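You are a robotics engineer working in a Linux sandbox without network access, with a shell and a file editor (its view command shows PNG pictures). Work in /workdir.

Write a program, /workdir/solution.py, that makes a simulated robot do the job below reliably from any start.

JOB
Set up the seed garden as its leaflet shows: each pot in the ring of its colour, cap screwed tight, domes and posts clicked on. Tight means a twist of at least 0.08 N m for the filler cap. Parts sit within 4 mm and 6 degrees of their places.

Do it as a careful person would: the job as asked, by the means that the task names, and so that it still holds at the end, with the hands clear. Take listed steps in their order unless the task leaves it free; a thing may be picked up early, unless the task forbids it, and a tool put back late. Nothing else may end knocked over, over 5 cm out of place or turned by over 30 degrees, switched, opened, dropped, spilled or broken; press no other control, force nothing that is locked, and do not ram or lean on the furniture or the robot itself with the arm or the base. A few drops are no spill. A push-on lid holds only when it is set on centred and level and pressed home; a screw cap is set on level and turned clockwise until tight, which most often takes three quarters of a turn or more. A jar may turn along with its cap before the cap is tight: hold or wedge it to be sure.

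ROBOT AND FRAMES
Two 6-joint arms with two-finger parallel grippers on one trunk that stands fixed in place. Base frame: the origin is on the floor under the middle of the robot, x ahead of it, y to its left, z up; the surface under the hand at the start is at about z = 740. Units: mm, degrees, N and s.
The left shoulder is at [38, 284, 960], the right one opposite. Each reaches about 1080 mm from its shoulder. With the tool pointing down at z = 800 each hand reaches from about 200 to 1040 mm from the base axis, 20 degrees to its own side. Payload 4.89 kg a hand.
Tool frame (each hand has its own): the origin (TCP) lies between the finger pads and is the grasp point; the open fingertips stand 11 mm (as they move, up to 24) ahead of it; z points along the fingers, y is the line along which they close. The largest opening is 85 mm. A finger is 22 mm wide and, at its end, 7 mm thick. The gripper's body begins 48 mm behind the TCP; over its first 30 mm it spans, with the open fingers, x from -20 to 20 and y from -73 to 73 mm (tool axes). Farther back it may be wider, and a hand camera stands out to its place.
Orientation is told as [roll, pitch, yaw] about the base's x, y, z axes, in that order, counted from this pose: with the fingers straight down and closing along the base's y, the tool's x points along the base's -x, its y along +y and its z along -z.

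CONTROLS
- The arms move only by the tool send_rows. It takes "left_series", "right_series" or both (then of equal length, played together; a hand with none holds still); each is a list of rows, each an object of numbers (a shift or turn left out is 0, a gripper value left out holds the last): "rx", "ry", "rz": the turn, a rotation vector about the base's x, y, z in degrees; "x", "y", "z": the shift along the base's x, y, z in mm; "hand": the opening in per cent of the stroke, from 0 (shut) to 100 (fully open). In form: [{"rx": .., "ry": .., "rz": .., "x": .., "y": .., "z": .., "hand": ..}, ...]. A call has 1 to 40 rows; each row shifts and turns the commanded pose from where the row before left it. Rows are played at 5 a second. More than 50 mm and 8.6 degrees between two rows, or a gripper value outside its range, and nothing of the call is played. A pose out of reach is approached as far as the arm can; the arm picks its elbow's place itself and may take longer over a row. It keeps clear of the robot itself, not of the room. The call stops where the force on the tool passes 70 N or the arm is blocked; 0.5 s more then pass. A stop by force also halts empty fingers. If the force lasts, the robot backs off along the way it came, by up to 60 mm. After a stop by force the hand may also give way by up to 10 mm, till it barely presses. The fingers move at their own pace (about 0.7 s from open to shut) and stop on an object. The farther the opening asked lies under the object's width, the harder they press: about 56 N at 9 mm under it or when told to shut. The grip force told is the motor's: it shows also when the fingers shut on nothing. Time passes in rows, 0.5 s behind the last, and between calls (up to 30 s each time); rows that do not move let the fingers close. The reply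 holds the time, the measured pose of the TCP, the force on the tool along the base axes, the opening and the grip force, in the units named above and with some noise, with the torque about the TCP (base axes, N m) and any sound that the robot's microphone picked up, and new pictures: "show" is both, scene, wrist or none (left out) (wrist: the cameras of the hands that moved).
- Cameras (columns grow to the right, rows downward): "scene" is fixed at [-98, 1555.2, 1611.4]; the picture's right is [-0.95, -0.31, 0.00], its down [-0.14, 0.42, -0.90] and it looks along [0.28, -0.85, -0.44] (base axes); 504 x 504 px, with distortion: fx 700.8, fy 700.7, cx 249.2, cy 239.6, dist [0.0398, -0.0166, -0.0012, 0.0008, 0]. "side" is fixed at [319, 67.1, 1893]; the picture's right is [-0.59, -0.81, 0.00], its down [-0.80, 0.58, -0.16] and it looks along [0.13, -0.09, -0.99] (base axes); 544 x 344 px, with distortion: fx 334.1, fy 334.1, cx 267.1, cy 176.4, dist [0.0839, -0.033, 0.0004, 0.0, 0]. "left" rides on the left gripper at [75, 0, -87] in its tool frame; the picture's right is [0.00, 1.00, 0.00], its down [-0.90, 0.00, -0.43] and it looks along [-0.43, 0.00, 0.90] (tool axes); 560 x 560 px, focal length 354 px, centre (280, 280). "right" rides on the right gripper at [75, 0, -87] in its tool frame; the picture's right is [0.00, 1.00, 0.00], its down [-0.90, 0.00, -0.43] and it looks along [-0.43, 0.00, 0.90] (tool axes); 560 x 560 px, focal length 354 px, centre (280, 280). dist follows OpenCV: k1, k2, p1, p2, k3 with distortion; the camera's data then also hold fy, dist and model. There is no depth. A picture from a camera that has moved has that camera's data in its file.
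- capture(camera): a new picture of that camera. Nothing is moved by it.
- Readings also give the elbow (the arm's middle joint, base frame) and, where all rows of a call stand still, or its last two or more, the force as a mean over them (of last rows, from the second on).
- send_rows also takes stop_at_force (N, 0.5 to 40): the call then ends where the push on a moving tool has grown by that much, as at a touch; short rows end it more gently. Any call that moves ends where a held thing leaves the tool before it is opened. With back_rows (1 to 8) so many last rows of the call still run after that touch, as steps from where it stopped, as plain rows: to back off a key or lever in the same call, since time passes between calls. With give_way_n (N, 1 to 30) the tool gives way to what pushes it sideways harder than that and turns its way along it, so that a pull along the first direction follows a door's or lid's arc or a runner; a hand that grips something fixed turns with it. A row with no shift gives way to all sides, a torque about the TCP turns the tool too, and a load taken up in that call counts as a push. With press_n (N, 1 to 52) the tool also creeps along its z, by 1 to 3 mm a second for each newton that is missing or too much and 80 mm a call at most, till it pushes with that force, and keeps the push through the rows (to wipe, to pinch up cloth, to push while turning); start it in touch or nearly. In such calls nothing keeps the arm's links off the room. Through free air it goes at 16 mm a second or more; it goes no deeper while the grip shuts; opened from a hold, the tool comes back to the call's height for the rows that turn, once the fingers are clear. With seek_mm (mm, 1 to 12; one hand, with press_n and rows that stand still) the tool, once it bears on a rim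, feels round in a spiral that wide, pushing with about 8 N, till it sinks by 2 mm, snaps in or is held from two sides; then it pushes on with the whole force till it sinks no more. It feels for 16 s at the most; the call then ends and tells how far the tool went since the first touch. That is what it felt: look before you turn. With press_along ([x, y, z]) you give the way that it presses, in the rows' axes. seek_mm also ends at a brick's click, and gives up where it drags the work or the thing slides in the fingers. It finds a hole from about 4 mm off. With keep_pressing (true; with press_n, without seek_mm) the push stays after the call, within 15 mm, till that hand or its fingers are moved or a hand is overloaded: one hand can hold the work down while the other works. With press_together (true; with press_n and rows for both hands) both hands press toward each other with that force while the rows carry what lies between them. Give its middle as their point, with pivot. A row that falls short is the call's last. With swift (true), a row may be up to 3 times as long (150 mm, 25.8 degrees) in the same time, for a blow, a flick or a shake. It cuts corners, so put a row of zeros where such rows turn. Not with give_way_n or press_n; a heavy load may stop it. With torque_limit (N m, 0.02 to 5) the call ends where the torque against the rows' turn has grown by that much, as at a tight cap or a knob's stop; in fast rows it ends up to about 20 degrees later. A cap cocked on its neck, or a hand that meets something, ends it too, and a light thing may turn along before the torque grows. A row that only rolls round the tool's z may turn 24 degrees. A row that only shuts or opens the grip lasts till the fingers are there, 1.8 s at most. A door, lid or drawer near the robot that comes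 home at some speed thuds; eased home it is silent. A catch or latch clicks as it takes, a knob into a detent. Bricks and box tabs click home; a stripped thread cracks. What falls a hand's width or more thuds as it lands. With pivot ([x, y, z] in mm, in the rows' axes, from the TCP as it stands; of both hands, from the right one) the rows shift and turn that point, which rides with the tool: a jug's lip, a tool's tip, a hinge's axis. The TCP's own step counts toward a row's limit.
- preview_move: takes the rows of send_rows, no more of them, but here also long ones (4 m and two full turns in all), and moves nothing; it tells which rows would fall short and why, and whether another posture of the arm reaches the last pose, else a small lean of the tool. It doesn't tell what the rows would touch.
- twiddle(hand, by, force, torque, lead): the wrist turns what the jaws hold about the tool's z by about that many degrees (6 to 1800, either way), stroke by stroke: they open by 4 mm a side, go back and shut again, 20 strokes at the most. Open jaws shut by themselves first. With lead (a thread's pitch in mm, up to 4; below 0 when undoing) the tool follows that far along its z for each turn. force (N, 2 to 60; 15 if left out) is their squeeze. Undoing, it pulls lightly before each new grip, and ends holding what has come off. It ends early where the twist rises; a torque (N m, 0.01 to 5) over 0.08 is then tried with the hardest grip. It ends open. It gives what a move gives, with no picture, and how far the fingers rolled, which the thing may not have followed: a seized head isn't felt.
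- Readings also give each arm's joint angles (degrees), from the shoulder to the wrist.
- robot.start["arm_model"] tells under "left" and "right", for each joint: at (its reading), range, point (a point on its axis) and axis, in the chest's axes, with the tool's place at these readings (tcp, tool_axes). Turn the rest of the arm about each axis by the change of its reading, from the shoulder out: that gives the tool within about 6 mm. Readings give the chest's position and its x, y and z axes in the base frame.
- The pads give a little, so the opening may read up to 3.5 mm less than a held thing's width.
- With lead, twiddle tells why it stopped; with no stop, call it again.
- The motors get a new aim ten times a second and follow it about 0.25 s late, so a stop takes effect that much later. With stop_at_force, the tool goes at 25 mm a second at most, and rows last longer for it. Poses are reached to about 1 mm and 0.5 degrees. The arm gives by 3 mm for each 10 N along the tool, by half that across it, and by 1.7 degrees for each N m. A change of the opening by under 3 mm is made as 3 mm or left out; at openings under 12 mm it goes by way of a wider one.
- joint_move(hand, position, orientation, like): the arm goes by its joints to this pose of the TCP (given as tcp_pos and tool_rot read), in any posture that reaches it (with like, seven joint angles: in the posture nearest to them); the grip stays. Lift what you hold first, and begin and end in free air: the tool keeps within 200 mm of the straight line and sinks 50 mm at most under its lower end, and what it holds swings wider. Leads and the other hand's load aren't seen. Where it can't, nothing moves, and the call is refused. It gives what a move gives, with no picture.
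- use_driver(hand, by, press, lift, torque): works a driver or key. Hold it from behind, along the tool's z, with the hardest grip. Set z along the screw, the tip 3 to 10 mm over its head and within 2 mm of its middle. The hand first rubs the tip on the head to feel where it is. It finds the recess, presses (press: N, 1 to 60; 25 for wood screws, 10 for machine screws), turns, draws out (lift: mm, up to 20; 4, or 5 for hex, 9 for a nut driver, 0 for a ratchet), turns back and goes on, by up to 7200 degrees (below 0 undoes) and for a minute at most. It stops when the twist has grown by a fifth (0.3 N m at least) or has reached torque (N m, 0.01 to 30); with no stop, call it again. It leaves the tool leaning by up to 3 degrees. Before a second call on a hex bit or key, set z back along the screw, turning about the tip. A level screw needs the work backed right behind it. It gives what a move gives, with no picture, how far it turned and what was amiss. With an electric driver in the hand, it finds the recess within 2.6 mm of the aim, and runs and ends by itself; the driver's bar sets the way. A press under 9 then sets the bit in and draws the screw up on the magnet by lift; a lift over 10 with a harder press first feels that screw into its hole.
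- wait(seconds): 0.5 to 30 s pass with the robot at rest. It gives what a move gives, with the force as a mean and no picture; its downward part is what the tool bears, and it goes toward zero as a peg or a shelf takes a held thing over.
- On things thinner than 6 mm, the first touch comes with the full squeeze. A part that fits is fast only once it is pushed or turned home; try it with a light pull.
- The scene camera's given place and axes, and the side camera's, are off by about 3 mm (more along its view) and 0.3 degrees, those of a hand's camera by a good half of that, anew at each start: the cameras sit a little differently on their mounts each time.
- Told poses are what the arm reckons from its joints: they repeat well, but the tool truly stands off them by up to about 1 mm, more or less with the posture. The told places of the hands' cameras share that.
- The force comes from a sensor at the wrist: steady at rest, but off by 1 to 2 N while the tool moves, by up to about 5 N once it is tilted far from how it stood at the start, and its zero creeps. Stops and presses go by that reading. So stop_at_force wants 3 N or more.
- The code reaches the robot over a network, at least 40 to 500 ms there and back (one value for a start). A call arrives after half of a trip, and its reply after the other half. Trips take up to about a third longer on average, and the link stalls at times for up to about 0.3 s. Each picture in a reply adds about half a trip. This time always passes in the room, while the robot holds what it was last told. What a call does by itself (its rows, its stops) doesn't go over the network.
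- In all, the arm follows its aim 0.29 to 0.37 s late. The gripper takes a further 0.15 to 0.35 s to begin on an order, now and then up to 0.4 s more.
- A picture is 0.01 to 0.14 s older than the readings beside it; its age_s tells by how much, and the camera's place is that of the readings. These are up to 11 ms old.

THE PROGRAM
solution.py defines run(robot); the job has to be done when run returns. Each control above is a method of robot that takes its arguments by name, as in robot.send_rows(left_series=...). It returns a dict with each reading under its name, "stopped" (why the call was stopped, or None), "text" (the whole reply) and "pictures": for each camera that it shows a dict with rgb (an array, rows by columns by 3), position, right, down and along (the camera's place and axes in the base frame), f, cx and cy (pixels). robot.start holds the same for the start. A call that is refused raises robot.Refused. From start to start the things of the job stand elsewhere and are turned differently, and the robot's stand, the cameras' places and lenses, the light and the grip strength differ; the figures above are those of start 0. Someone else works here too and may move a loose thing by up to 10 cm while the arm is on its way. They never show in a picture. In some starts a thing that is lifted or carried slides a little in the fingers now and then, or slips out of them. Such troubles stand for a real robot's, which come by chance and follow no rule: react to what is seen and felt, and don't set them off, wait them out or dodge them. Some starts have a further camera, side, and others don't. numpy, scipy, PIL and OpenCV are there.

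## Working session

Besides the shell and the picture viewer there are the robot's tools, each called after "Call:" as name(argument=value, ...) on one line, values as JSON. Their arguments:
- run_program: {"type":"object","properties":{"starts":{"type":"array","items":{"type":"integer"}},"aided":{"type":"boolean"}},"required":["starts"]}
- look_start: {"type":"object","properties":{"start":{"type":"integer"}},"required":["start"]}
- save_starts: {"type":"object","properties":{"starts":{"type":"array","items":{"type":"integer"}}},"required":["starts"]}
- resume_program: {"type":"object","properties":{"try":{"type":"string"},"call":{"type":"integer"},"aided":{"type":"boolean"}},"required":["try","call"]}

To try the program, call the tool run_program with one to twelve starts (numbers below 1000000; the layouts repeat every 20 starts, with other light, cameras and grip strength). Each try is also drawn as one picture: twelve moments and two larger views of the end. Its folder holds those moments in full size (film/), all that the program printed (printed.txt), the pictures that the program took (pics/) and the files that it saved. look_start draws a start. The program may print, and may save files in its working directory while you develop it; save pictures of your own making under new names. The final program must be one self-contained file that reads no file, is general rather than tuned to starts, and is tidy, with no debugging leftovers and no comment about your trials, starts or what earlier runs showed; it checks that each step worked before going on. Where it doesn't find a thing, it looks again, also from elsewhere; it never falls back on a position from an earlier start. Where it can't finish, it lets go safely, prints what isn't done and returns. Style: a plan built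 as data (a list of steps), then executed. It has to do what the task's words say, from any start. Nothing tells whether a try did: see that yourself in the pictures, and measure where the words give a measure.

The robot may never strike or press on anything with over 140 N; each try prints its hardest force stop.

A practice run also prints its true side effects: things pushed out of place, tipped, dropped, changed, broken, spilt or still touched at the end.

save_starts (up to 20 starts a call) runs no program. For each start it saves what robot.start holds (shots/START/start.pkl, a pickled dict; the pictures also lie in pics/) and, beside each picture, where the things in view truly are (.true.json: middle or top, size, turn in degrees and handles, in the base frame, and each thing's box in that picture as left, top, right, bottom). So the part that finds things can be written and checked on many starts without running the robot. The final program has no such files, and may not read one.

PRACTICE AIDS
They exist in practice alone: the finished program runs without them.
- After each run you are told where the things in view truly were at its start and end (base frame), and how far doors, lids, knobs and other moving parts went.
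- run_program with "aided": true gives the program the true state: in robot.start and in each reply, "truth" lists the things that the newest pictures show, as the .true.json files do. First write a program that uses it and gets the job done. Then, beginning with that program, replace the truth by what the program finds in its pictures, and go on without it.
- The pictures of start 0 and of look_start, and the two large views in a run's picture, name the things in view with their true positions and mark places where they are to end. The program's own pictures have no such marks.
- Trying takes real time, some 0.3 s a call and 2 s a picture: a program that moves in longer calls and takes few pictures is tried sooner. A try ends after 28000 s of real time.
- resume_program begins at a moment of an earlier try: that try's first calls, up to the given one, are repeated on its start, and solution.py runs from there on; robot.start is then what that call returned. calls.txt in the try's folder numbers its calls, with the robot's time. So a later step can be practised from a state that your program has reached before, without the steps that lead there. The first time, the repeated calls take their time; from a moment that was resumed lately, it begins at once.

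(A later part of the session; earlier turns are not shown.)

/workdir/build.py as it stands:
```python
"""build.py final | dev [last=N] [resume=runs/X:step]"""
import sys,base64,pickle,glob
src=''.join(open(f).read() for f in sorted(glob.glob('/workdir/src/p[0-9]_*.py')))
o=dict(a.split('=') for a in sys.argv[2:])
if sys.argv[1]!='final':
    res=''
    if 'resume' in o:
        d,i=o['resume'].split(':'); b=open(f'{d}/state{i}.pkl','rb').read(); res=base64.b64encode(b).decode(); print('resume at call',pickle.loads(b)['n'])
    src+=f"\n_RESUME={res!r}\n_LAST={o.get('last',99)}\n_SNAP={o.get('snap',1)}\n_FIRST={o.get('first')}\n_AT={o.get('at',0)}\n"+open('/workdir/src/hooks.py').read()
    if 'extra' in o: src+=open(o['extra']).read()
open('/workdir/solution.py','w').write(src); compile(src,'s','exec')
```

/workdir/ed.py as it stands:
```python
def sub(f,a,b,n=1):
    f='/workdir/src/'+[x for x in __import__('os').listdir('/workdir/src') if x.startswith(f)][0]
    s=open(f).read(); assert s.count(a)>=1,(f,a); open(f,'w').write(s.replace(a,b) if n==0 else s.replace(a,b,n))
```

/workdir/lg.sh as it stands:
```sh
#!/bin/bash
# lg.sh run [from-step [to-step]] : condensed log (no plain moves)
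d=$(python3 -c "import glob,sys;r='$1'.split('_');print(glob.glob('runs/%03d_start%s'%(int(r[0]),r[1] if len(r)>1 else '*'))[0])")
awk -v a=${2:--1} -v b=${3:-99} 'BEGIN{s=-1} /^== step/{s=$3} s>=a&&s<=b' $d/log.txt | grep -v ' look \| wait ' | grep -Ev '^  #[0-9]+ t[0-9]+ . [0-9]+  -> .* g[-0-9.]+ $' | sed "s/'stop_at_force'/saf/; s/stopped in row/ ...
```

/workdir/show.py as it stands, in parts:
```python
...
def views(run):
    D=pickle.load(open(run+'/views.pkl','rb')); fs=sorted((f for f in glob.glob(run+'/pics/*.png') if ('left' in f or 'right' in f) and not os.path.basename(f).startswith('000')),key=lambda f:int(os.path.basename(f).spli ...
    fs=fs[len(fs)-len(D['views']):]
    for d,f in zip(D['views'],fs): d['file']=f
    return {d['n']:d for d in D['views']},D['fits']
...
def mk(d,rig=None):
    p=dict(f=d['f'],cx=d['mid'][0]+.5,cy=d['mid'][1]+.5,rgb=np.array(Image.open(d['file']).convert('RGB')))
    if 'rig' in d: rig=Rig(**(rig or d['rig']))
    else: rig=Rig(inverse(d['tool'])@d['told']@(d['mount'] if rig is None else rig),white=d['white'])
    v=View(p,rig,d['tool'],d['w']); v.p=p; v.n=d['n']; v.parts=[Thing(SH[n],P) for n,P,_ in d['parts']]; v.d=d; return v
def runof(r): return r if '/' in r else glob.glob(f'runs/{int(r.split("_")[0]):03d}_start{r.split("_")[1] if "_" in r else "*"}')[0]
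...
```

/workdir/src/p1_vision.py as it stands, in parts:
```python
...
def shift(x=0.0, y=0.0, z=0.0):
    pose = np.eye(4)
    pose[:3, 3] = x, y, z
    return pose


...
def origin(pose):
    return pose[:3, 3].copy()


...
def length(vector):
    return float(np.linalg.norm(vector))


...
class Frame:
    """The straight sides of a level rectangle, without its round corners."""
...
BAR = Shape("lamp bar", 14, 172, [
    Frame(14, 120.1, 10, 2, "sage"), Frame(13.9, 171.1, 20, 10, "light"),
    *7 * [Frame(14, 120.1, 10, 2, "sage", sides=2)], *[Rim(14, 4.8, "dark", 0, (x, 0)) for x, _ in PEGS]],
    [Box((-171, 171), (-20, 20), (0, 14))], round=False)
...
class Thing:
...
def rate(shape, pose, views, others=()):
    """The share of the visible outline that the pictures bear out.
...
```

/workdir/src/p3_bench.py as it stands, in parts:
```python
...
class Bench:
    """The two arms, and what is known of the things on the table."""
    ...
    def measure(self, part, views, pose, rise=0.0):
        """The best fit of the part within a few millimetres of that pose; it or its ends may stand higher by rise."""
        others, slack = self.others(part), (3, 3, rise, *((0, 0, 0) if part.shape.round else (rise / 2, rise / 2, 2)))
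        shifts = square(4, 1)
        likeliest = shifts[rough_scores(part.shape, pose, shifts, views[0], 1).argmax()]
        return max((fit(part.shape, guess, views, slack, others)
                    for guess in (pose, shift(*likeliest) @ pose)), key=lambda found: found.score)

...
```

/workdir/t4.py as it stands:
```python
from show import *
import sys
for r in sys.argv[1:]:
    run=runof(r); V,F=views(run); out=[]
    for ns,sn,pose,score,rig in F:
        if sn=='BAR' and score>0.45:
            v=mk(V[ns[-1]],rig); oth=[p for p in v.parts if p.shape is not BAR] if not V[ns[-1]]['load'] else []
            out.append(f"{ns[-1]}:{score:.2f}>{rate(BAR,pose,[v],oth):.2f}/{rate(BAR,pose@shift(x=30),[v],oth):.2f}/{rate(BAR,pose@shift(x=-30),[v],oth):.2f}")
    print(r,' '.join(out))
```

```bash
cd /workdir && W=200 ./lg.sh 25_13 | tail -60; ls runs | tail -30
```

```text
     follow deck [446] 0.53 [516.7 0.9 818.1] h-89.5 l0.0 d[-0.3 0.3 0.0]  TRUE[-1 0 0] tilt0
     sits dome 4 [446, 443] 0.88 [496.8 100.7 840.5] h-89.6 l0.0 d[0.6 0.8 -0.5]  TRUE[0 0 1] tilt0
     sits dome 4 [446] 0.80 [496.3 100.5 841.1] h-89.6 l0.0 d[0.1 0.5 0.0]  TRUE[1 1 0] tilt0
== step 15 post 1 -> lug 1  (call 447, real 1327s)
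  #449 t942 l 9 [35.0] -> [422.9 225.9 979.5] [0.0 0.1 0.4] F[-0.2 -0.3 -0.7] T[-0.040 0.000 0.020] w34.3 g0.1 
     follow post 1 [450] 0.92 [418.9 228.7 749.9] h0.0 l0.0 d[-4.2 2.5 0.0] 
  #452 t947 l 8 {saf: 6} -> [419.0 228.8 947.3] [-0.4 -0.1 -0.1] F[0.1 0.0 -0.7] T[0.020 0.000 0.010] w34.3 g0.0 
     follow post 1 [450, 453] 0.94 [419.0 228.8 749.9] h0.0 l0.0 d[0.1 0.0 0.0] 
  #454 t953 l 21 {saf: 6} -> [418.8 228.8 858.6] [-0.4 -0.1 -0.1] F[0.0 -0.1 -0.1] T[0.020 0.000 0.010] w34.3 g0.1 
  #455 t955 l 3 [3.0] -> [418.9 228.8 858.8] [-0.4 -0.1 -0.1] F[-0.2 -0.1 -0.0] T[0.040 -0.040 0.020] w14.7 g53.9 
     follow deck [458] 0.72 [515.4 0.6 818.1] h-89.2 l0.0 d[-1.3 -0.3 0.0]  TRUE[1 0 0] tilt0
     follow lug 1 [458] 0.48 [498.8 -156.0 749.9] h-88.9 l0.0 d[0.5 0.5 0.0] 
     load post 1 [458] 0.86 [511.2 -177.3 891.2] h-59.3 l0.1 d[0.1 -0.2 0.2] in hand [0.0 0.3 109.1] [-0.2 0.0 -0.0]
  #460 t968 l 16 {saf: 6} -> [498.7 -156.1 924.6] [-0.1 -0.1 -58.8] F[-0.2 0.3 -0.7] T[-0.050 -0.030 0.030] w14.7 g53.1 
     load post 1 [461] 0.84 [498.8 -156.1 815.7] h-58.8 l0.1 d[-0.2 -0.1 -0.2] in hand [-0.2 0.2 108.9] [-0.2 -0.1 -0.0]
  #463 t974 l 14 {saf: 5} -> [498.6 -155.9 889.9] [-0.1 -0.1 -58.8] F[0.0 0.2 0.2] T[-0.050 -0.010 0.020] w14.7 g54.0 row 13: TOUCH
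  #464 t976 l 7 {'press_n': 15, 'press_along': [0, 0, -1]} -> [499.1 -156.3 889.7] [0.0 -0.4 -58.8] F[-1.2 0.8 13.7] T[0.000 0.040 0.020] w14.7 g53.4 
  #465 t978 l 7 {'press_n': 27, 'press_along': [0, 0, -1]} -> [499.3 -156.5 888.5] [0.0 -0.5 -58.8] F[-3.4 2.7 24.6] T[0.110 -0.010 0.020] w14.7 g53.9 heard: snap
  #466 t981 l 3 [25.0] -> [499.6 -157.1 888.9] [0.0 -0.6 -58.8] F[-0.8 0.1 -0.2] T[0.020 -0.080 0.030] w25.2 g0.0 
     follow deck [472] 0.52 [515.4 0.6 818.1] h-89.3 l0.0 d[0.0 0.0 0.0]  TRUE[1 0 0] tilt0
     sits post 1 [472, 469] 0.84 [499.3 -156.5 779.6] h-88.9 l0.0 d[0.5 -0.5 0.2] 
     sits post 1 [472] 0.95 [499.3 -156.5 779.4] h-88.9 l0.0 d[0.5 -0.6 0.0] 
== step 16 post 2 -> lug 2  (call 473, real 1399s)
  #474 t994 l 12 [35.0] -> [498.2 226.6 980.0] [0.0 0.0 -0.2] F[-0.5 0.4 -0.8] T[0.030 -0.070 0.010] w35.3 g0.0 
     follow post 2 [475] 0.87 [494.3 229.7 749.9] h0.0 l0.0 d[-3.7 2.4 0.0] 
  #477 t999 l 8 {saf: 6} -> [494.9 229.3 947.0] [-0.4 -0.3 -0.2] F[-0.6 0.1 -0.3] T[-0.010 -0.090 0.010] w35.3 g0.0 
     follow post 2 [475, 478] 0.88 [494.3 229.6 749.9] h0.0 l0.0 d[-0.0 -0.1 0.0] 
  #479 t1004 l 21 {saf: 6} -> [494.9 229.6 859.8] [-0.4 -0.3 -0.2] F[-0.6 0.2 -0.3] T[-0.020 -0.070 0.020] w35.3 g0.2 
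  #480 t1007 l 3 [3.0] -> [494.9 229.6 859.8] [-0.4 -0.3 -0.2] F[-0.7 0.2 -0.2] T[0.000 -0.060 0.020] w14.7 g53.7 
     follow deck [483] 1.00 [517.3 0.5 818.1] h-89.4 l0.0 d[2.0 -0.1 0.0]  TRUE[-1 0 0] tilt0
     follow lug 2 [483] 0.76 [493.6 157.7 749.9] h-89.1 l0.0 d[-1.3 0.2 0.0] 
     load post 2 [483] 0.86 [504.9 137.6 889.9] h-58.8 l0.2 d[0.0 -0.2 0.3] in hand [1.1 0.4 110.2] [-0.3 0.2 -0.0]
  #485 t1018 l 16 {saf: 6} -> [494.2 156.9 924.9] [-0.6 -0.3 -59.3] F[-0.7 0.4 -0.7] T[-0.040 -0.070 0.010] w14.7 g53.3 
     load post 2 [486] 0.73 [493.1 157.0 814.7] h-59.3 l0.4 d[-0.1 -0.2 -0.0] in hand [0.9 0.2 110.2] [-0.2 0.1 -0.0]
  #488 t1024 l 14 {saf: 5} -> [494.7 157.3 891.3] [-0.2 -0.6 -59.3] F[-0.7 0.5 0.4] T[-0.050 -0.050 0.010] w14.7 g53.7 row 13: TOUCH
  #489 t1026 l 7 {'press_n': 15, 'press_along': [0, 0, -1]} -> [494.6 157.1 891.1] [0.0 -0.6 -58.8] F[-1.4 0.9 13.4] T[0.040 -0.020 0.020] w14.7 g53.3 
  #490 t1028 l 7 {'press_n': 27, 'press_along': [0, 0, -1]} -> [494.4 157.0 889.9] [-0.1 -0.6 -58.8] F[-5.0 2.1 24.9] T[0.080 0.100 0.000] w14.7 g53.9 heard: snap
  #491 t1030 l 3 [25.0] -> [495.2 157.6 890.0] [-0.1 -0.6 -58.8] F[-0.9 -0.3 -0.0] T[0.020 -0.080 0.000] w25.2 g0.1 
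     follow deck [497] 0.95 [517.1 0.8 818.1] h-89.5 l0.0 d[-0.3 0.3 0.0]  TRUE[-1 0 0] tilt0
     sits post 2 [497, 494] 0.76 [494.0 157.7 780.1] h-89.1 l0.0 d[0.4 0.0 0.7] 
     sits post 2 [497] 0.81 [493.7 157.5 779.4] h-89.1 l0.0 d[0.1 -0.2 0.0] 
== step 17 lamp bar -> post 1  (call 498, real 1462s)
  #499 t1044 l 11 [60.0] -> [370.2 30.8 913.7] [0.0 0.1 -89.4] F[-0.5 0.1 -0.7] T[-0.020 -0.100 0.020] w60.5 g0.0 
     follow lamp bar [500] 0.97 [366.6 0.5 749.9] h90.8 l0.0 d[-3.9 3.3 0.0]  TRUE[-1 1 0] tilt0
  #502 t1052 l 23 {saf: 6} -> [366.5 34.3 806.3] [0.0 0.1 -89.4] F[-0.6 -0.1 -0.3] T[0.010 -0.070 0.020] w60.5 g0.1 
     follow lamp bar [500, 503] 0.97 [366.5 0.1 749.9] h90.8 l0.0 d[-0.1 -0.4 0.0]  TRUE[-1 1 0] tilt0
  #504 t1056 l 10 {saf: 6} -> [366.4 33.7 775.2] [0.0 0.1 -89.4] F[-1.1 0.1 0.1] T[-0.010 -0.140 0.020] w60.5 g0.1 
  #505 t1058 l 3 [28.0] -> [366.2 33.8 775.2] [0.0 0.1 -89.4] F[-1.2 0.3 0.4] T[0.570 -0.160 0.360] w39.9 g53.7 
     follow deck [508] 0.28 [515.3 0.8 818.1] h-89.5 l0.0 d[-1.8 -0.0 0.0]  TRUE[1 0 0] tilt0
     follow post 1 [508] 0.81 [499.0 -156.4 779.4] h-89.1 l0.0 d[-1.5 -0.1 0.0] 
     follow deck [511] 0.79 [516.7 1.3 818.1] h-89.4 l0.0 d[-0.3 0.4 0.0]  TRUE[-1 -0 0] tilt0
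     follow post 2 [511] 0.85 [493.8 157.8 779.4] h-89.0 l0.0 d[0.5 -0.1 0.0] 
     load lamp bar [511] 0.69 [430.8 78.6 1013.4] h91.4 l0.4 d[-0.2 -0.0 0.4] in hand [-33.9 0.0 25.6] [-0.9 0.1 179.8] TRUE[-1 0 1] tilt0
     load lamp bar [513] 0.61 [496.2 0.3 958.1] h90.8 l0.4 d[-0.0 -0.0 -0.2] in hand [-34.0 -0.0 25.3] [-0.4 0.1 179.9] TRUE[-0 1 -0] tilt0
  #517 t1080 l 16 {saf: 5} -> [496.0 34.5 945.3] [0.0 0.1 -88.8] F[-0.8 0.0 0.4] T[0.020 -0.060 0.010] w39.9 g53.7 row 16: TOUCH
  #518 t1082 l 3 [50.0] -> [495.9 34.5 945.3] [0.0 0.1 -88.8] F[-0.8 0.0 -0.1] T[-0.030 -0.100 0.030] w50.0 g0.1 
     follow deck [523] 0.92 [516.1 0.8 818.1] h-89.5 l0.0 d[-0.6 -0.5 0.0]  TRUE[-0 0 0] tilt0
     sits lamp bar [523, 520] 0.78 [496.7 0.7 918.9] h91.3 l0.0 d[0.4 -0.2 -0.5]  TRUE[-1 0 1] tilt0
     sits lamp bar [523] 0.77 [496.4 1.2 919.4] h91.3 l0.0 d[0.1 0.3 0.0]  TRUE[-0 -0 1] tilt0
== end real 1523s
014_start2
015_start2
015_start3
015_start4
015_start5
017_start2
017_start3
018_start2
018_start3
019_start2
019_start3
020_start2
021_start12
021_start3
021_start4
021_start6
022_start12
023_start12
023_start7
023_start8
023_start9
024_start12
025_start10
025_start11
025_start12
025_start13
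025_start14
025_start15
025_start16
025_start17
```

```bash
cd /workdir && python3 t4.py 25_13 25_12 25_14 23_7 23_9 25_15 && python3 show.py 25_13 t.png 480 3 500 503 511 513 520 523
```

```text
25_13 7:0.45>0.34/0.23/0.36 10:1.00>1.00/0.42/0.42 10:0.62>0.42/0.36/0.45 10:0.53>0.36/0.33/0.42 10:0.51>0.34/0.37/0.29 500:0.97>0.98/0.46/0.42 503:0.97>0.97/0.90/0.56 511:0.69>0.93/0.64/0.41 513:0.61>0.87/0.59/0.35 520:0.78>0.88/0.76/0.44 523:0.77>0.67/0.43/0.36
25_12 10:0.56>0.42/0.34/0.44 13:0.98>0.98/0.42/0.42 13:0.60>0.40/0.45/0.33 13:0.53>0.36/0.32/0.42 13:0.51>0.35/0.39/0.31 536:1.00>1.00/0.42/0.46 539:0.66>0.01/0.00/0.01 539:0.75>0.99/0.28/0.31 539:0.49>0.35/0.33/0.28 542:0.76>0.58/0.54/0.48 542:0.70>0.47/0.48/0.39 542:0.56>0.38/0.43/0.33 542:0.84>0.67/0.44/0.40 542:0.72>0.56/0.50/0.45 542:0.63>0.43/0.46/0.37 542:0.54>0.37/0.41/0.31 544:0.52>0.34/0.31/0.30 544:1.00>1.00/0.46/0.46 544:0.71>0.54/0.49/0.45 544:0.71>0.54/0.57/0.49 544:0.69>0.52/0.57/0.48 546:0.99>0.98/0.46/0.47 549:0.98>0.99/0.54/0.93 557:0.71>0.96/0.42/0.64 559:0.69>0.94/0.40/0.65 564:0.90>0.85/0.38/0.71 567:0.97>0.97/0.42/0.57
25_14 7:0.47>0.31/0.23/0.37 7:0.47>0.31/0.23/0.37 10:0.99>0.99/0.42/0.42 10:0.64>0.43/0.35/0.45 10:0.52>0.35/0.37/0.29 10:0.50>0.34/0.31/0.39 530:0.98>0.97/0.46/0.42 533:0.63>0.00/0.00/0.00 533:0.82>0.92/0.43/0.32 533:0.50>0.50/0.43/0.51 535:0.97>0.98/0.41/0.45 548:0.98>0.98/0.41/0.46 548:0.72>0.48/0.45/0.43 548:0.70>0.45/0.46/0.50 550:0.97>0.98/0.40/0.45 563:0.99>0.99/0.42/0.46 563:0.71>0.46/0.46/0.51 565:0.97>0.98/0.42/0.45 576:0.98>0.99/0.41/0.46 576:0.73>0.49/0.44/0.44 576:0.71>0.46/0.46/0.51 576:0.66>0.51/0.46/0.49 578:0.98>0.99/0.47/0.46 588:0.98>0.96/0.42/0.46 588:0.73>0.49/0.45/0.44 588:0.71>0.46/0.46/0.51 588:0.47>0.32/0.26/0.36 590:0.98>0.98/0.46/0.45
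23_7 5:0.46>0.31/0.22/0.37 7:0.96>0.97/0.41/0.41 7:0.61>0.41/0.35/0.44 7:0.49>0.34/0.36/0.28 7:0.49>0.33/0.38/0.28 463:0.97>0.98/0.46/0.41 466:0.95>0.63/0.92/0.55 472:0.74>0.98/0.69/0.45 474:0.68>0.94/0.64/0.41 479:0.78>0.88/0.80/0.44 481:0.76>0.67/0.43/0.36
23_9 5:0.47>0.33/0.25/0.41 5:0.46>0.33/0.23/0.38 7:1.00>1.00/0.42/0.43 7:0.68>0.46/0.45/0.41 7:0.52>0.36/0.31/0.40 7:0.51>0.35/0.40/0.31 479:0.95>0.92/0.42/0.46 482:0.93>0.80/0.55/0.93 488:0.65>0.89/0.37/0.57 491:0.69>0.93/0.40/0.61 496:0.84>0.79/0.39/0.68 498:0.94>0.96/0.40/0.54
25_15 7:0.48>0.40/0.24/0.35 7:0.48>0.40/0.24/0.35 10:1.00>1.00/0.43/0.43 10:0.60>0.40/0.44/0.33 10:0.52>0.36/0.32/0.42 10:0.50>0.34/0.40/0.30 548:0.99>0.99/0.46/0.43 551:0.99>0.99/0.97/0.55 559:0.76>0.98/0.69/0.46 561:0.74>0.96/0.65/0.42 566:0.91>0.91/0.83/0.47 569:0.95>0.97/0.55/0.43
```

View /workdir/t.png

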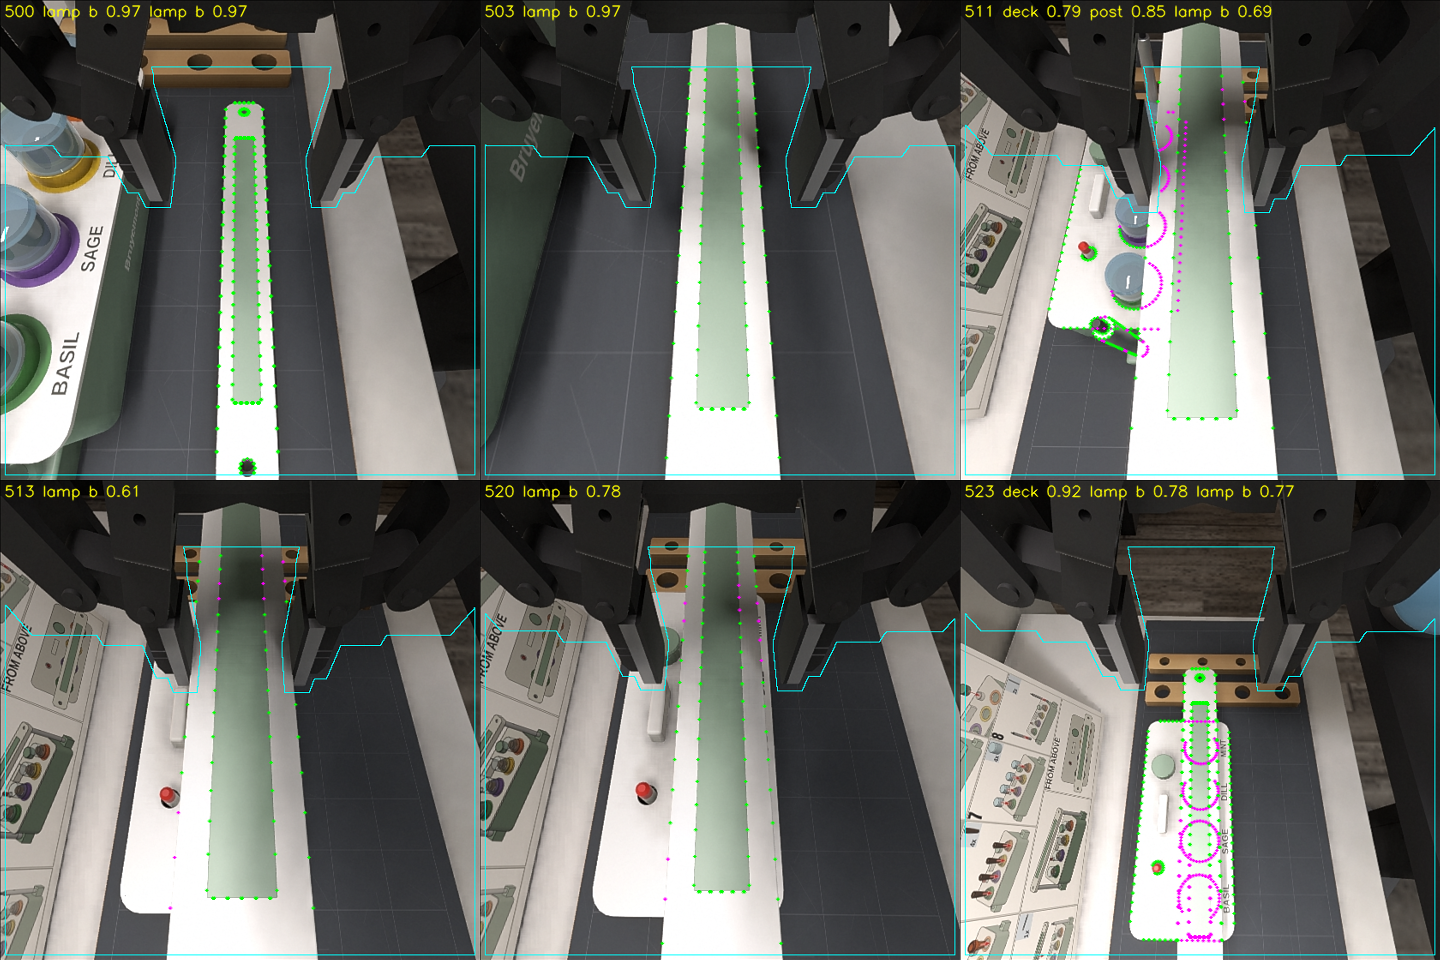

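```bash
cd /workdir && python3 show.py 23_7 t.png 560 3 466 466r 481r && python3 show.py 23_9 t1.png 560 2 482 482r
```

```text
(no output)
```

View /workdir/t.png

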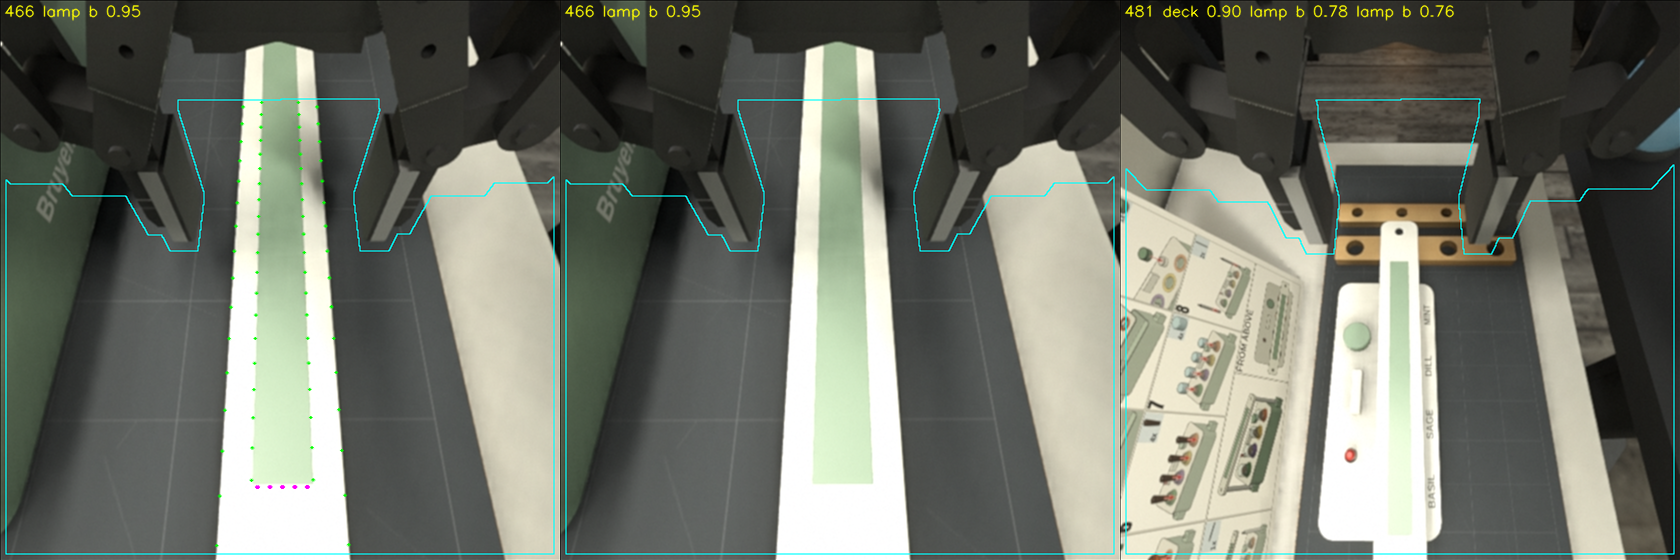

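```bash
cd /workdir && cat > /tmp/e.py <<'EOF'
from ed import sub
sub('p1','*7 * [Frame(14, 120.1, 10, 2, "sage", sides=2)]','*6 * [Frame(14, 120.1, 10, 2, "dark", sides=2)]')
EOF
PYTHONPATH=. python3 /tmp/e.py && cat dev.py | head -20 && cat > t4.py <<'EOF'
from show import *
import sys
class B: 
    def others(s,*a): return s.oth
for r in sys.argv[1:]:
    run=runof(r); V,F=views(run); out=[]
    for ns,sn,pose,score,rig in F:
        if sn=='BAR' and score>0.72:
            vs=[mk(V[n],rig) for n in ns]; b=B(); b.oth=[p for p in vs[0].parts if p.shape is not BAR] if not V[ns[-1]]['load'] else []
            t=Bench.measure(b,Thing(BAR,pose),vs,pose)
            out.append(f"{ns}:{score:.2f}>{t.score:.2f}("+','.join(f"{rate(BAR,t.pose,[v],b.oth):.2f}" for v in vs)+f") d{length(origin(t.pose)-origin(pose)):.1f} sh{rate(BAR,pose@shift(x=8),vs[-1:],b.oth):.2f}/{rate(BAR,pose@shift(x=-8),vs[-1:],b.oth):.2f}")
    print(r,' '.join(out))
EOF
python3 t4.py 25_13 25_12 23_7 23_9 25_15
```

```text
import pickle,glob,sys,time,os
os.environ['OMP_NUM_THREADS']='1';os.environ['OPENBLAS_NUM_THREADS']='1'
exec(open('/workdir/src/p1_vision.py').read())
DOWN=np.diag([-1.,1,-1,1])
def toolpose(p,r):
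    T=shift(*p); T[:3,:3]=Rotation.from_euler('xyz',r,degrees=True).as_matrix(); return T@DOWN
def load(f,lens=None):
    p=pickle.load(open(f,'rb'))
    if lens is None:
        lens=Lens(p['white'] if 'white' in p else white_of(p['rgb']))
        if 'mount' in p: lens.mount=p['mount']
    v=View(p,lens,p['tool'] if 'tool' in p else toolpose(p['tcp'],p['rot']),p.get('w',85.3)); v.p=p; return v
def overlay(v,things,others=(),size=560,crop=None,pad=25,label='',dots=True):
    pts=[];cols=[]
    for t in things:
        P,T,O,cu=visible_outline(t.shape,t.pose,v,[o for o in others if o is not t])
        if len(P)==0: continue
        px,n=v.project_edges(P,T,O); off,q=v.find_edges(px,n,cu,2.5); pts.append(px); cols.append(q*np.exp(-(off/1.3)**4))
    pts=np.concatenate(pts) if pts else np.zeros((0,2)); cols=np.concatenate(cols) if cols else []
    m=np.array([279.5,279.5]);k=size/560Traceback (most recent call last):
  File "/workdir/t4.py", line 10, in <module>
    t=Bench.measure(b,Thing(BAR,pose),vs,pose)
      ^^^^^
NameError: name 'Bench' is not defined
```

```bash
cd /workdir && sed -i "s#^import sys#import sys\nexec(open('src/p2_arm.py').read()+open('src/p3_bench.py').read())#" t4.py && python3 t4.py 25_13 25_12 23_7 23_9 25_15
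```

```text
25_13 [10]:1.00>1.00(1.00) d0.0 sh0.48/0.48 [500]:0.97>0.98(0.98) d0.1 sh0.52/0.49 [500, 503]:0.97>0.96(0.94,0.98) d0.1 sh0.65/0.66 [523, 520]:0.78>0.74(0.67,0.88) d0.0 sh0.52/0.53 [523]:0.77>0.68(0.68) d0.4 sh0.39/0.40
25_12 [13]:0.98>0.98(0.98) d0.1 sh0.48/0.48 [536]:1.00>1.00(1.00) d0.0 sh0.49/0.51 [539]:0.75>0.98(0.98) d0.0 sh0.40/0.35 [542]:0.76>0.61(0.61) d0.1 sh0.57/0.60 [542]:0.84>0.72(0.72) d0.9 sh0.68/0.46 [542]:0.72>0.58(0.58) d0.2 sh0.54/0.45 [544]:1.00>1.00(1.00) d0.1 sh0.50/0.52 [546]:0.99>0.98(0.98) d0.0 sh0.50/0.53 [546, 549]:0.98>0.98(0.97,0.99) d0.0 sh0.65/0.64 [567, 564]:0.90>0.93(0.98,0.84) d0.0 sh0.50/0.48 [567]:0.97>0.98(0.98) d0.0 sh0.49/0.50
23_7 [7]:0.96>0.97(0.97) d0.0 sh0.47/0.47 [463]:0.97>0.98(0.98) d0.0 sh0.52/0.49 [463, 466]:0.95>0.83(0.76,0.97) d0.8 sh0.64/0.65 [472]:0.74>0.98(0.98) d0.0 sh0.55/0.57 [481, 479]:0.78>0.75(0.69,0.87) d0.0 sh0.52/0.54 [481]:0.76>0.69(0.69) d0.2 sh0.39/0.41
23_9 [7]:1.00>1.00(1.00) d0.0 sh0.48/0.48 [479]:0.95>0.91(0.91) d0.0 sh0.50/0.53 [479, 482]:0.93>0.88(0.82,0.99) d0.3 sh0.65/0.64 [498, 496]:0.84>0.87(0.92,0.79) d0.0 sh0.47/0.47 [498]:0.94>0.96(0.96) d0.0 sh0.47/0.48
25_15 [10]:1.00>1.00(1.00) d0.1 sh0.49/0.48 [548]:0.99>0.99(0.99) d0.0 sh0.53/0.49 [548, 551]:0.99>0.99(0.99,0.99) d0.0 sh0.65/0.66 [559]:0.76>0.98(0.98) d0.0 sh0.55/0.56 [561]:0.74>0.96(0.96) d0.0 sh0.51/0.52 [569, 566]:0.91>0.90(0.90,0.91) d0.0 sh0.55/0.56 [569]:0.95>0.96(0.96) d0.1 sh0.49/0.50
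```

```bash
cd /workdir && cat > /tmp/e.py <<'EOF'
from ed import sub
sub('p1','*6 * [Frame(14, 120.1, 10, 2, "dark", sides=2)]','*8 * [Frame(14, 120.1, 10, 2, "dark", sides=2)]')
EOF
PYTHONPATH=. python3 /tmp/e.py && python3 t4.py 25_13 23_7 23_9; python3 build.py dev last=2 resume=runs/025_start11:2 at=85; W=220 ./lg.sh 25_11 2 2 | head -30
```

```text
25_13 [10]:1.00>1.00(1.00) d0.0 sh0.44/0.44 [500]:0.97>0.98(0.98) d0.1 sh0.47/0.44 [500, 503]:0.97>0.96(0.94,0.98) d0.1 sh0.60/0.60 [523, 520]:0.78>0.73(0.65,0.88) d0.0 sh0.48/0.48 [523]:0.77>0.67(0.67) d0.4 sh0.35/0.36
23_7 [7]:0.96>0.97(0.97) d0.0 sh0.43/0.43 [463]:0.97>0.98(0.98) d0.0 sh0.47/0.44 [463, 466]:0.95>0.81(0.73,0.96) d0.8 sh0.59/0.59 [472]:0.74>0.99(0.99) d0.0 sh0.50/0.51 [481, 479]:0.78>0.75(0.67,0.88) d0.0 sh0.47/0.49 [481]:0.76>0.68(0.68) d0.2 sh0.35/0.37
23_9 [7]:1.00>1.00(1.00) d0.0 sh0.44/0.44 [479]:0.95>0.90(0.90) d0.1 sh0.45/0.48 [479, 482]:0.93>0.87(0.80,0.99) d0.3 sh0.59/0.59 [498, 496]:0.84>0.88(0.92,0.80) d0.0 sh0.43/0.43 [498]:0.94>0.96(0.96) d0.0 sh0.43/0.43
resume at call 76
== step 2 cap -> deck  (call 76, real 309s)
  #77 t197 l 14 [54.0] -> [341.2 304.5 948.0] [-0.1 -0.2 0.0] F[-0.7 0.0 0.2] T[0.000 -0.090 0.020] w54.5 g0.1 
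     follow cap [78] 0.83 [338.7 306.7 750.2] h-0.0 l0.0 d[-2.8 1.3 0.0]  TRUE[0 0 0] tilt0
  #80 t207 l 30 {saf: 6} -> [339.1 306.5 806.6] [-0.1 -0.2 0.0] F[-0.1 0.0 -0.2] T[-0.030 0.000 0.010] w54.5 g0.1 
     follow cap [78, 81] 0.87 [338.5 306.8 750.2] h-0.0 l0.0 d[-0.2 0.1 0.0]  TRUE[0 0 0] tilt0
  #82 t211 l 10 {saf: 6} -> [339.2 306.4 775.8] [-0.1 -0.2 0.0] F[-0.3 0.2 0.9] T[-0.020 -0.040 -0.010] w54.5 g0.2 
  #83 t213 l 3 [22.0] -> [339.2 306.3 775.8] [0.1 0.3 0.0] F[-0.2 -0.1 0.1] T[0.040 0.000 0.000] w22.5 g0.2 
  #84 t215 l 3 [54.5] -> [339.2 306.3 775.8] [0.1 0.3 0.0] F[-0.2 -0.2 -0.2] T[0.040 -0.040 -0.010] w54.5 g0.1 
  MISHAP the fingers did not close on the cap
== step 2 cap -> deck  (call 84, real 331s)
  #85 t219 l 9 [54.0] -> [338.5 306.8 947.1] [0.1 0.0 0.0] F[-0.8 -0.3 -0.1] T[0.060 -0.070 -0.030] w54.5 g0.0 
     follow cap [86] 0.00 [336.6 308.8 750.2] h-0.0 l0.0 d[-2.0 2.0 0.0]  TRUE[64 -34 0] tilt0
     search cap #86 z750 0.3s 0.90 [401 275 750]; 0.32 [347 178 750]
  MISHAP the cap has been moved
== step 2 cap -> deck  (call 86, real 335s)
  #87 t222 l 4 [54.0] -> [400.9 274.0 947.7] [0.1 0.0 0.0] F[0.3 -0.7 -0.3] T[0.040 -0.020 0.000] w54.5 g0.0 
     follow cap [88] 0.90 [401.3 274.5 750.2] h-0.0 l0.0 d[0.4 -0.1 0.0]  TRUE[-0 0 0] tilt0
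  #89 t226 l 6 [0.0] -> [409.2 272.6 851.9] [0.8 -1.3 -0.1] F[1.2 -20.4 83.3] T[0.520 -0.110 -0.030] w62.0 g16.3 stops so far: 1, the hardest at 84 N | row 6: the force on the tool passed its limit at 84 N (the readings 
  MISHAP the left arm was row 6: the force on the tool passed its limit at 84 N (the readings are from after the stop); the commanded pose is now the measured one
== step 2 cap -> deck  (call 89, real 344s)
  #90 t227 l 8 [54.0] -> [408.0 272.1 947.5] [0.1 -1.4 -0.1] F[-0.7 -0.6 -1.0] T[0.060 -0.090 -0.020] w18.0 g2.9 stops so far: 1, the hardest at 84 N | row 4: the held thing left the tool; the commanded pose is now the m
  #91 t230 l 6 [54.0] -> [401.3 274.3 948.1] [0.2 -0.2 -0.1] F[-0.3 -0.4 -0.6] T[0.050 -0.020 -0.010] w54.5 g0.0 stops so far: 1, the hardest at 84 N
     follow cap [92] 0.78 [399.9 269.6 750.2] h-0.0 l0.0 d[-1.5 -4.9 0.0]  TRUE[0 0 0] tilt0
     check_neighbours post 2 [92] 0.21 [414.7 305.5 750.2] h0.0 l0.0 d[3.6 0.5 0.0] 
     search post #92 z750 0.6s 0.76 [484 308 750]; 0.44 [476 306 750]
     search post #92 z740 0.6s 0.77 [495 310 740]; 0.47 [515 315 740]
  #94 t235 l 4  -> [448.9 304.3 997.3] [-0.2 4.9 -0.1] F[-0.6 -0.2 -0.2] T[0.040 -0.020 -0.020] w54.5 g0.1 stops so far: 1, the hardest at 84 N
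     search post #95 z750 0.8s 0.91 [484 308 750]; 0.32 [466 295 750]
     search post #95 z740 0.8s 0.85 [489 308 740]; 0.31 [468 295 740]
  #97 t240 l 5  -> [338.7 303.9 997.3] [-0.2 4.8 -0.1] F[-0.8 -0.3 -0.3] T[0.050 -0.010 -0.010] w54.5 g0.2 stops so far: 1, the hardest at 84 N
```

Call:
resume_program(try="runs/025_start11", call=85, aided=true)

```text
start 11: the program ran to its end; ended at 380 s after 62 calls; force stops 0; side effects: none; picture: runs/026_start11/film.png
truly, at the start (base frame, mm): garden tank middle [504.0, 79.0, 787.0], turned -90.0 degrees; level float middle [559.0, 307.0, 790.0], turned -90.0 degrees; grow deck middle [444.0, 424.0, 765.0], turned 0.0 degrees; green net pot middle [482.0, -156.0, 780.0], turned -90.0 degrees; seed sponge middle [329.0, -226.0, 783.0], turned -90.0 degrees; purple net pot middle [330.0, -156.0, 780.0], turned -90.0 degrees; seed sponge middle [405.0, -226.0, 783.0], turned -90.0 degrees; yellow net pot middle [558.0, -156.0, 780.0], turned -90.0 degrees; seed sponge middle [481.0, -226.0, 783.0], turned -90.0 degrees; orange net pot middle [406.0, -156.0, 780.0], turned -90.0 degrees; seed sponge middle [557.0, -226.0, 783.0], turned -90.0 degrees; lamp bar middle [354.0, 79.0, 757.0], turned -90.0 degrees; filler cap middle [339.0, 307.0, 758.0], turned -90.0 degrees; sprouting dome middle [329.0, -296.0, 765.0], turned -90.0 degrees; sprouting dome middle [405.0, -296.0, 765.0], turned -90.0 degrees; sprouting dome middle [481.0, -296.0, 765.0], turned -90.0 degrees
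truly, at the end (base frame, mm): garden tank middle [504.0, 79.0, 787.0], turned -90.0 degrees; level float middle [538.0, 145.0, 812.0], turned -45.0 degrees; grow deck middle [503.0, 78.0, 833.0], turned -90.0 degrees; green net pot middle [482.0, -156.0, 780.0], turned -90.0 degrees; seed sponge middle [330.0, -226.0, 783.0], turned -90.0 degrees; purple net pot middle [330.0, -156.0, 780.0], turned -90.0 degrees; seed sponge middle [406.0, -226.0, 783.0], turned -90.0 degrees; yellow net pot middle [558.0, -156.0, 780.0], turned -90.0 degrees; seed sponge middle [482.0, -226.0, 783.0], turned -90.0 degrees; orange net pot middle [406.0, -156.0, 780.0], turned -90.0 degrees; seed sponge middle [558.0, -226.0, 783.0], turned -90.0 degrees; lamp bar middle [354.0, 79.0, 757.0], turned -90.0 degrees; filler cap middle [537.0, 12.0, 837.0], turned 110.0 degrees; sprouting dome middle [330.0, -296.0, 765.0], turned -90.0 degrees; sprouting dome middle [406.0, -296.0, 765.0], turned -90.0 degrees; sprouting dome middle [482.0, -296.0, 765.0], turned -90.0 degrees
Taking it up again: the cap has been moved
```

```bash
cd /workdir && W=230 ./lg.sh 26_11
```

```text
== step 2 cap -> deck  (call 86, real 262s)
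  #88 t222 l 3 [54.0] -> [341.9 305.1 948.1] [0.1 0.0 0.0] F[-0.3 -0.6 -0.1] T[0.070 -0.050 -0.020] w54.5 g0.0 
     follow cap [89] 0.00 [337.5 308.4 750.2] h-0.0 l0.0 d[-4.0 3.0 0.0]  TRUE[63 -33 0] tilt0
     follow cap [89] 0.00 [337.5 308.4 750.2] h-0.0 l0.0 d[-4.0 3.0 -0.0]  TRUE[63 -33 0] tilt0
     search cap #89 z750 0.4s 0.92 [401 275 750]; 0.37 [495 233 750]
  MISHAP the cap has been moved
== step 2 cap -> deck  (call 89, real 266s)
  #91 t229 l 14 [44.0] -> [400.0 268.6 948.0] [-0.1 -24.2 89.7] F[-1.6 -0.6 -0.7] T[0.080 -0.200 -0.060] w44.5 g0.0 
     follow cap [92] 0.82 [401.0 274.5 750.2] h-0.0 l0.0 d[-0.0 -0.2 0.0]  TRUE[-0 1 0] tilt0
  #94 t239 l 30 {saf: 6} -> [401.7 269.7 806.3] [0.2 -23.8 90.1] F[-1.3 -0.8 -0.2] T[0.110 -0.190 -0.060] w44.5 g0.1 
     follow cap [92, 95] 0.77 [401.1 274.4 750.2] h-0.0 l0.0 d[0.1 -0.1 0.0]  TRUE[-0 1 0] tilt0
  #96 t243 l 9 {saf: 6} -> [401.8 269.9 777.3] [0.2 -23.8 90.1] F[-1.6 -0.3 0.1] T[0.010 -0.230 -0.080] w44.5 g0.0 
  #97 t246 l 3 [22.0] -> [401.9 269.9 777.5] [0.2 -23.8 90.1] F[-1.4 -0.4 0.3] T[0.020 -0.220 -0.080] w33.5 g44.3 
     follow deck [101] 0.99 [504.0 77.9 818.4] h-90.4 l0.0 d[0.2 0.4 0.0]  TRUE[0 0 0] tilt0
     load cap [101] 0.67 [539.2 47.7 900.6] h89.7 l23.9 d[-0.2 -0.6 -0.1] in hand [6.7 0.1 26.7] [0.3 23.8 0.0] TRUE[-0 0 -1] tilt24
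  #104 t259 l 3 {saf: 6} -> [537.3 7.3 889.7] [-0.2 -23.7 89.6] F[-1.5 -0.8 -0.4] T[0.130 -0.210 -0.050] w33.5 g43.5 
     load cap [105] 0.69 [537.5 12.2 862.5] h89.5 l0.5 d[-0.2 -0.2 0.2] in hand [6.5 -0.1 26.9] [0.3 24.0 0.0] TRUE[-0 -0 -0] tilt0
  #108 t265 l 13 {saf: 5} -> [537.3 6.9 860.7] [0.3 -24.0 89.4] F[-1.4 -1.3 0.4] T[0.130 -0.180 -0.070] w33.5 g44.1 row 9: TOUCH
  #112 t272 l 3 [44.0] -> [537.3 7.1 860.7] [0.3 -24.0 89.4] F[-1.4 -0.8 -0.5] T[0.150 -0.180 -0.070] w43.5 g0.1 
  #115 t279 l 7 {saf: 6} -> [537.1 11.8 859.7] [-0.1 0.0 81.9] F[-0.3 -0.4 0.0] T[0.040 -0.020 0.020] w43.5 g0.1 
  #116 t281 l 3 [22.0] -> [537.1 11.8 859.7] [-0.1 0.0 81.9] F[-0.6 -0.5 0.1] T[0.040 -0.050 0.030] w32.8 g44.0 
  #117 t290 l 40 {'press_n': 10, 'press_along': [0, 0, -1], 'torque_limit': 0.085} -> [538.1 11.4 858.4] [0.0 -0.1 -77.7] F[-2.4 0.7 8.3] T[0.120 -0.010 0.020] w32.8 g43.6 
  #118 t293 l 3 [44.0] -> [538.1 11.4 858.5] [0.0 -0.1 -77.7] F[-0.8 -0.6 -0.5] T[0.070 -0.090 0.000] w43.5 g0.1 
  #122 t305 l 7 {saf: 6} -> [537.7 11.8 857.8] [0.3 0.2 81.6] F[-0.2 -0.7 -0.4] T[0.100 -0.010 0.000] w43.5 g0.1 
  #123 t307 l 3 [22.0] -> [537.6 11.8 857.9] [0.3 0.2 82.1] F[-0.5 -1.0 0.0] T[0.130 -0.050 0.010] w33.5 g44.0 
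  #124 t317 l 40 {'press_n': 10, 'press_along': [0, 0, -1], 'torque_limit': 0.085} -> [537.5 11.2 856.8] [0.3 0.1 -78.1] F[-2.7 1.4 9.0] T[0.030 0.100 0.020] w33.5 g43.3 
  #125 t320 l 3 [44.0] -> [537.6 11.2 856.8] [0.3 0.1 -78.1] F[-0.1 -0.1 -0.0] T[0.000 0.020 0.010] w44.5 g0.1 
  #129 t332 l 7 {saf: 6} -> [538.0 11.9 857.1] [-0.2 0.1 82.1] F[-0.3 -0.2 0.3] T[0.000 -0.020 0.010] w44.5 g0.0 
  #130 t334 l 3 [22.0] -> [538.0 12.0 857.2] [-0.1 0.1 82.0] F[-0.1 -0.3 0.7] T[0.020 -0.030 0.000] w33.5 g43.7 
  #131 t344 l 40 {'press_n': 10, 'press_along': [0, 0, -1], 'torque_limit': 0.085} -> [538.2 11.1 855.5] [-0.1 -0.2 -77.8] F[-1.0 -2.7 8.5] T[-0.040 -0.140 0.020] w33.5 g43.9 
  #132 t346 l 3 [44.0] -> [538.1 11.2 855.5] [-0.1 -0.2 -77.8] F[-0.4 -0.3 0.1] T[0.020 -0.080 -0.010] w44.5 g0.0 
  #137 t360 l 7 {saf: 6} -> [537.1 12.1 855.4] [0.1 0.3 82.1] F[-0.3 -0.3 -0.2] T[0.040 -0.030 0.020] w44.5 g0.1 
  #138 t362 l 3 [22.0] -> [537.0 12.2 855.5] [0.1 0.3 82.1] F[-0.5 -0.4 0.2] T[0.070 -0.090 0.010] w32.8 g41.7 
  #139 t366 l 40 {'press_n': 10, 'press_along': [0, 0, -1], 'torque_limit': 0.085} -> [537.1 12.1 855.2] [0.0 0.3 36.6] F[-0.6 -0.9 0.8] T[0.120 -0.140 -0.070] w32.8 g41.2 row 13: the torque grew by the amount asked; the commanded
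  #140 t368 l 2 {'press_n': 12, 'press_along': [0, 0, -1], 'keep_pressing': True} -> [537.2 12.1 855.1] [0.0 0.2 35.4] F[-3.9 1.8 16.0] T[0.140 0.090 0.100] w32.8 g41.2 
  #144 t374 l 3 [44.0] -> [537.2 12.0 851.1] [0.0 0.2 35.4] F[-1.1 0.2 5.3] T[0.070 0.020 0.020] w43.5 g0.1 
== end real 660s
```

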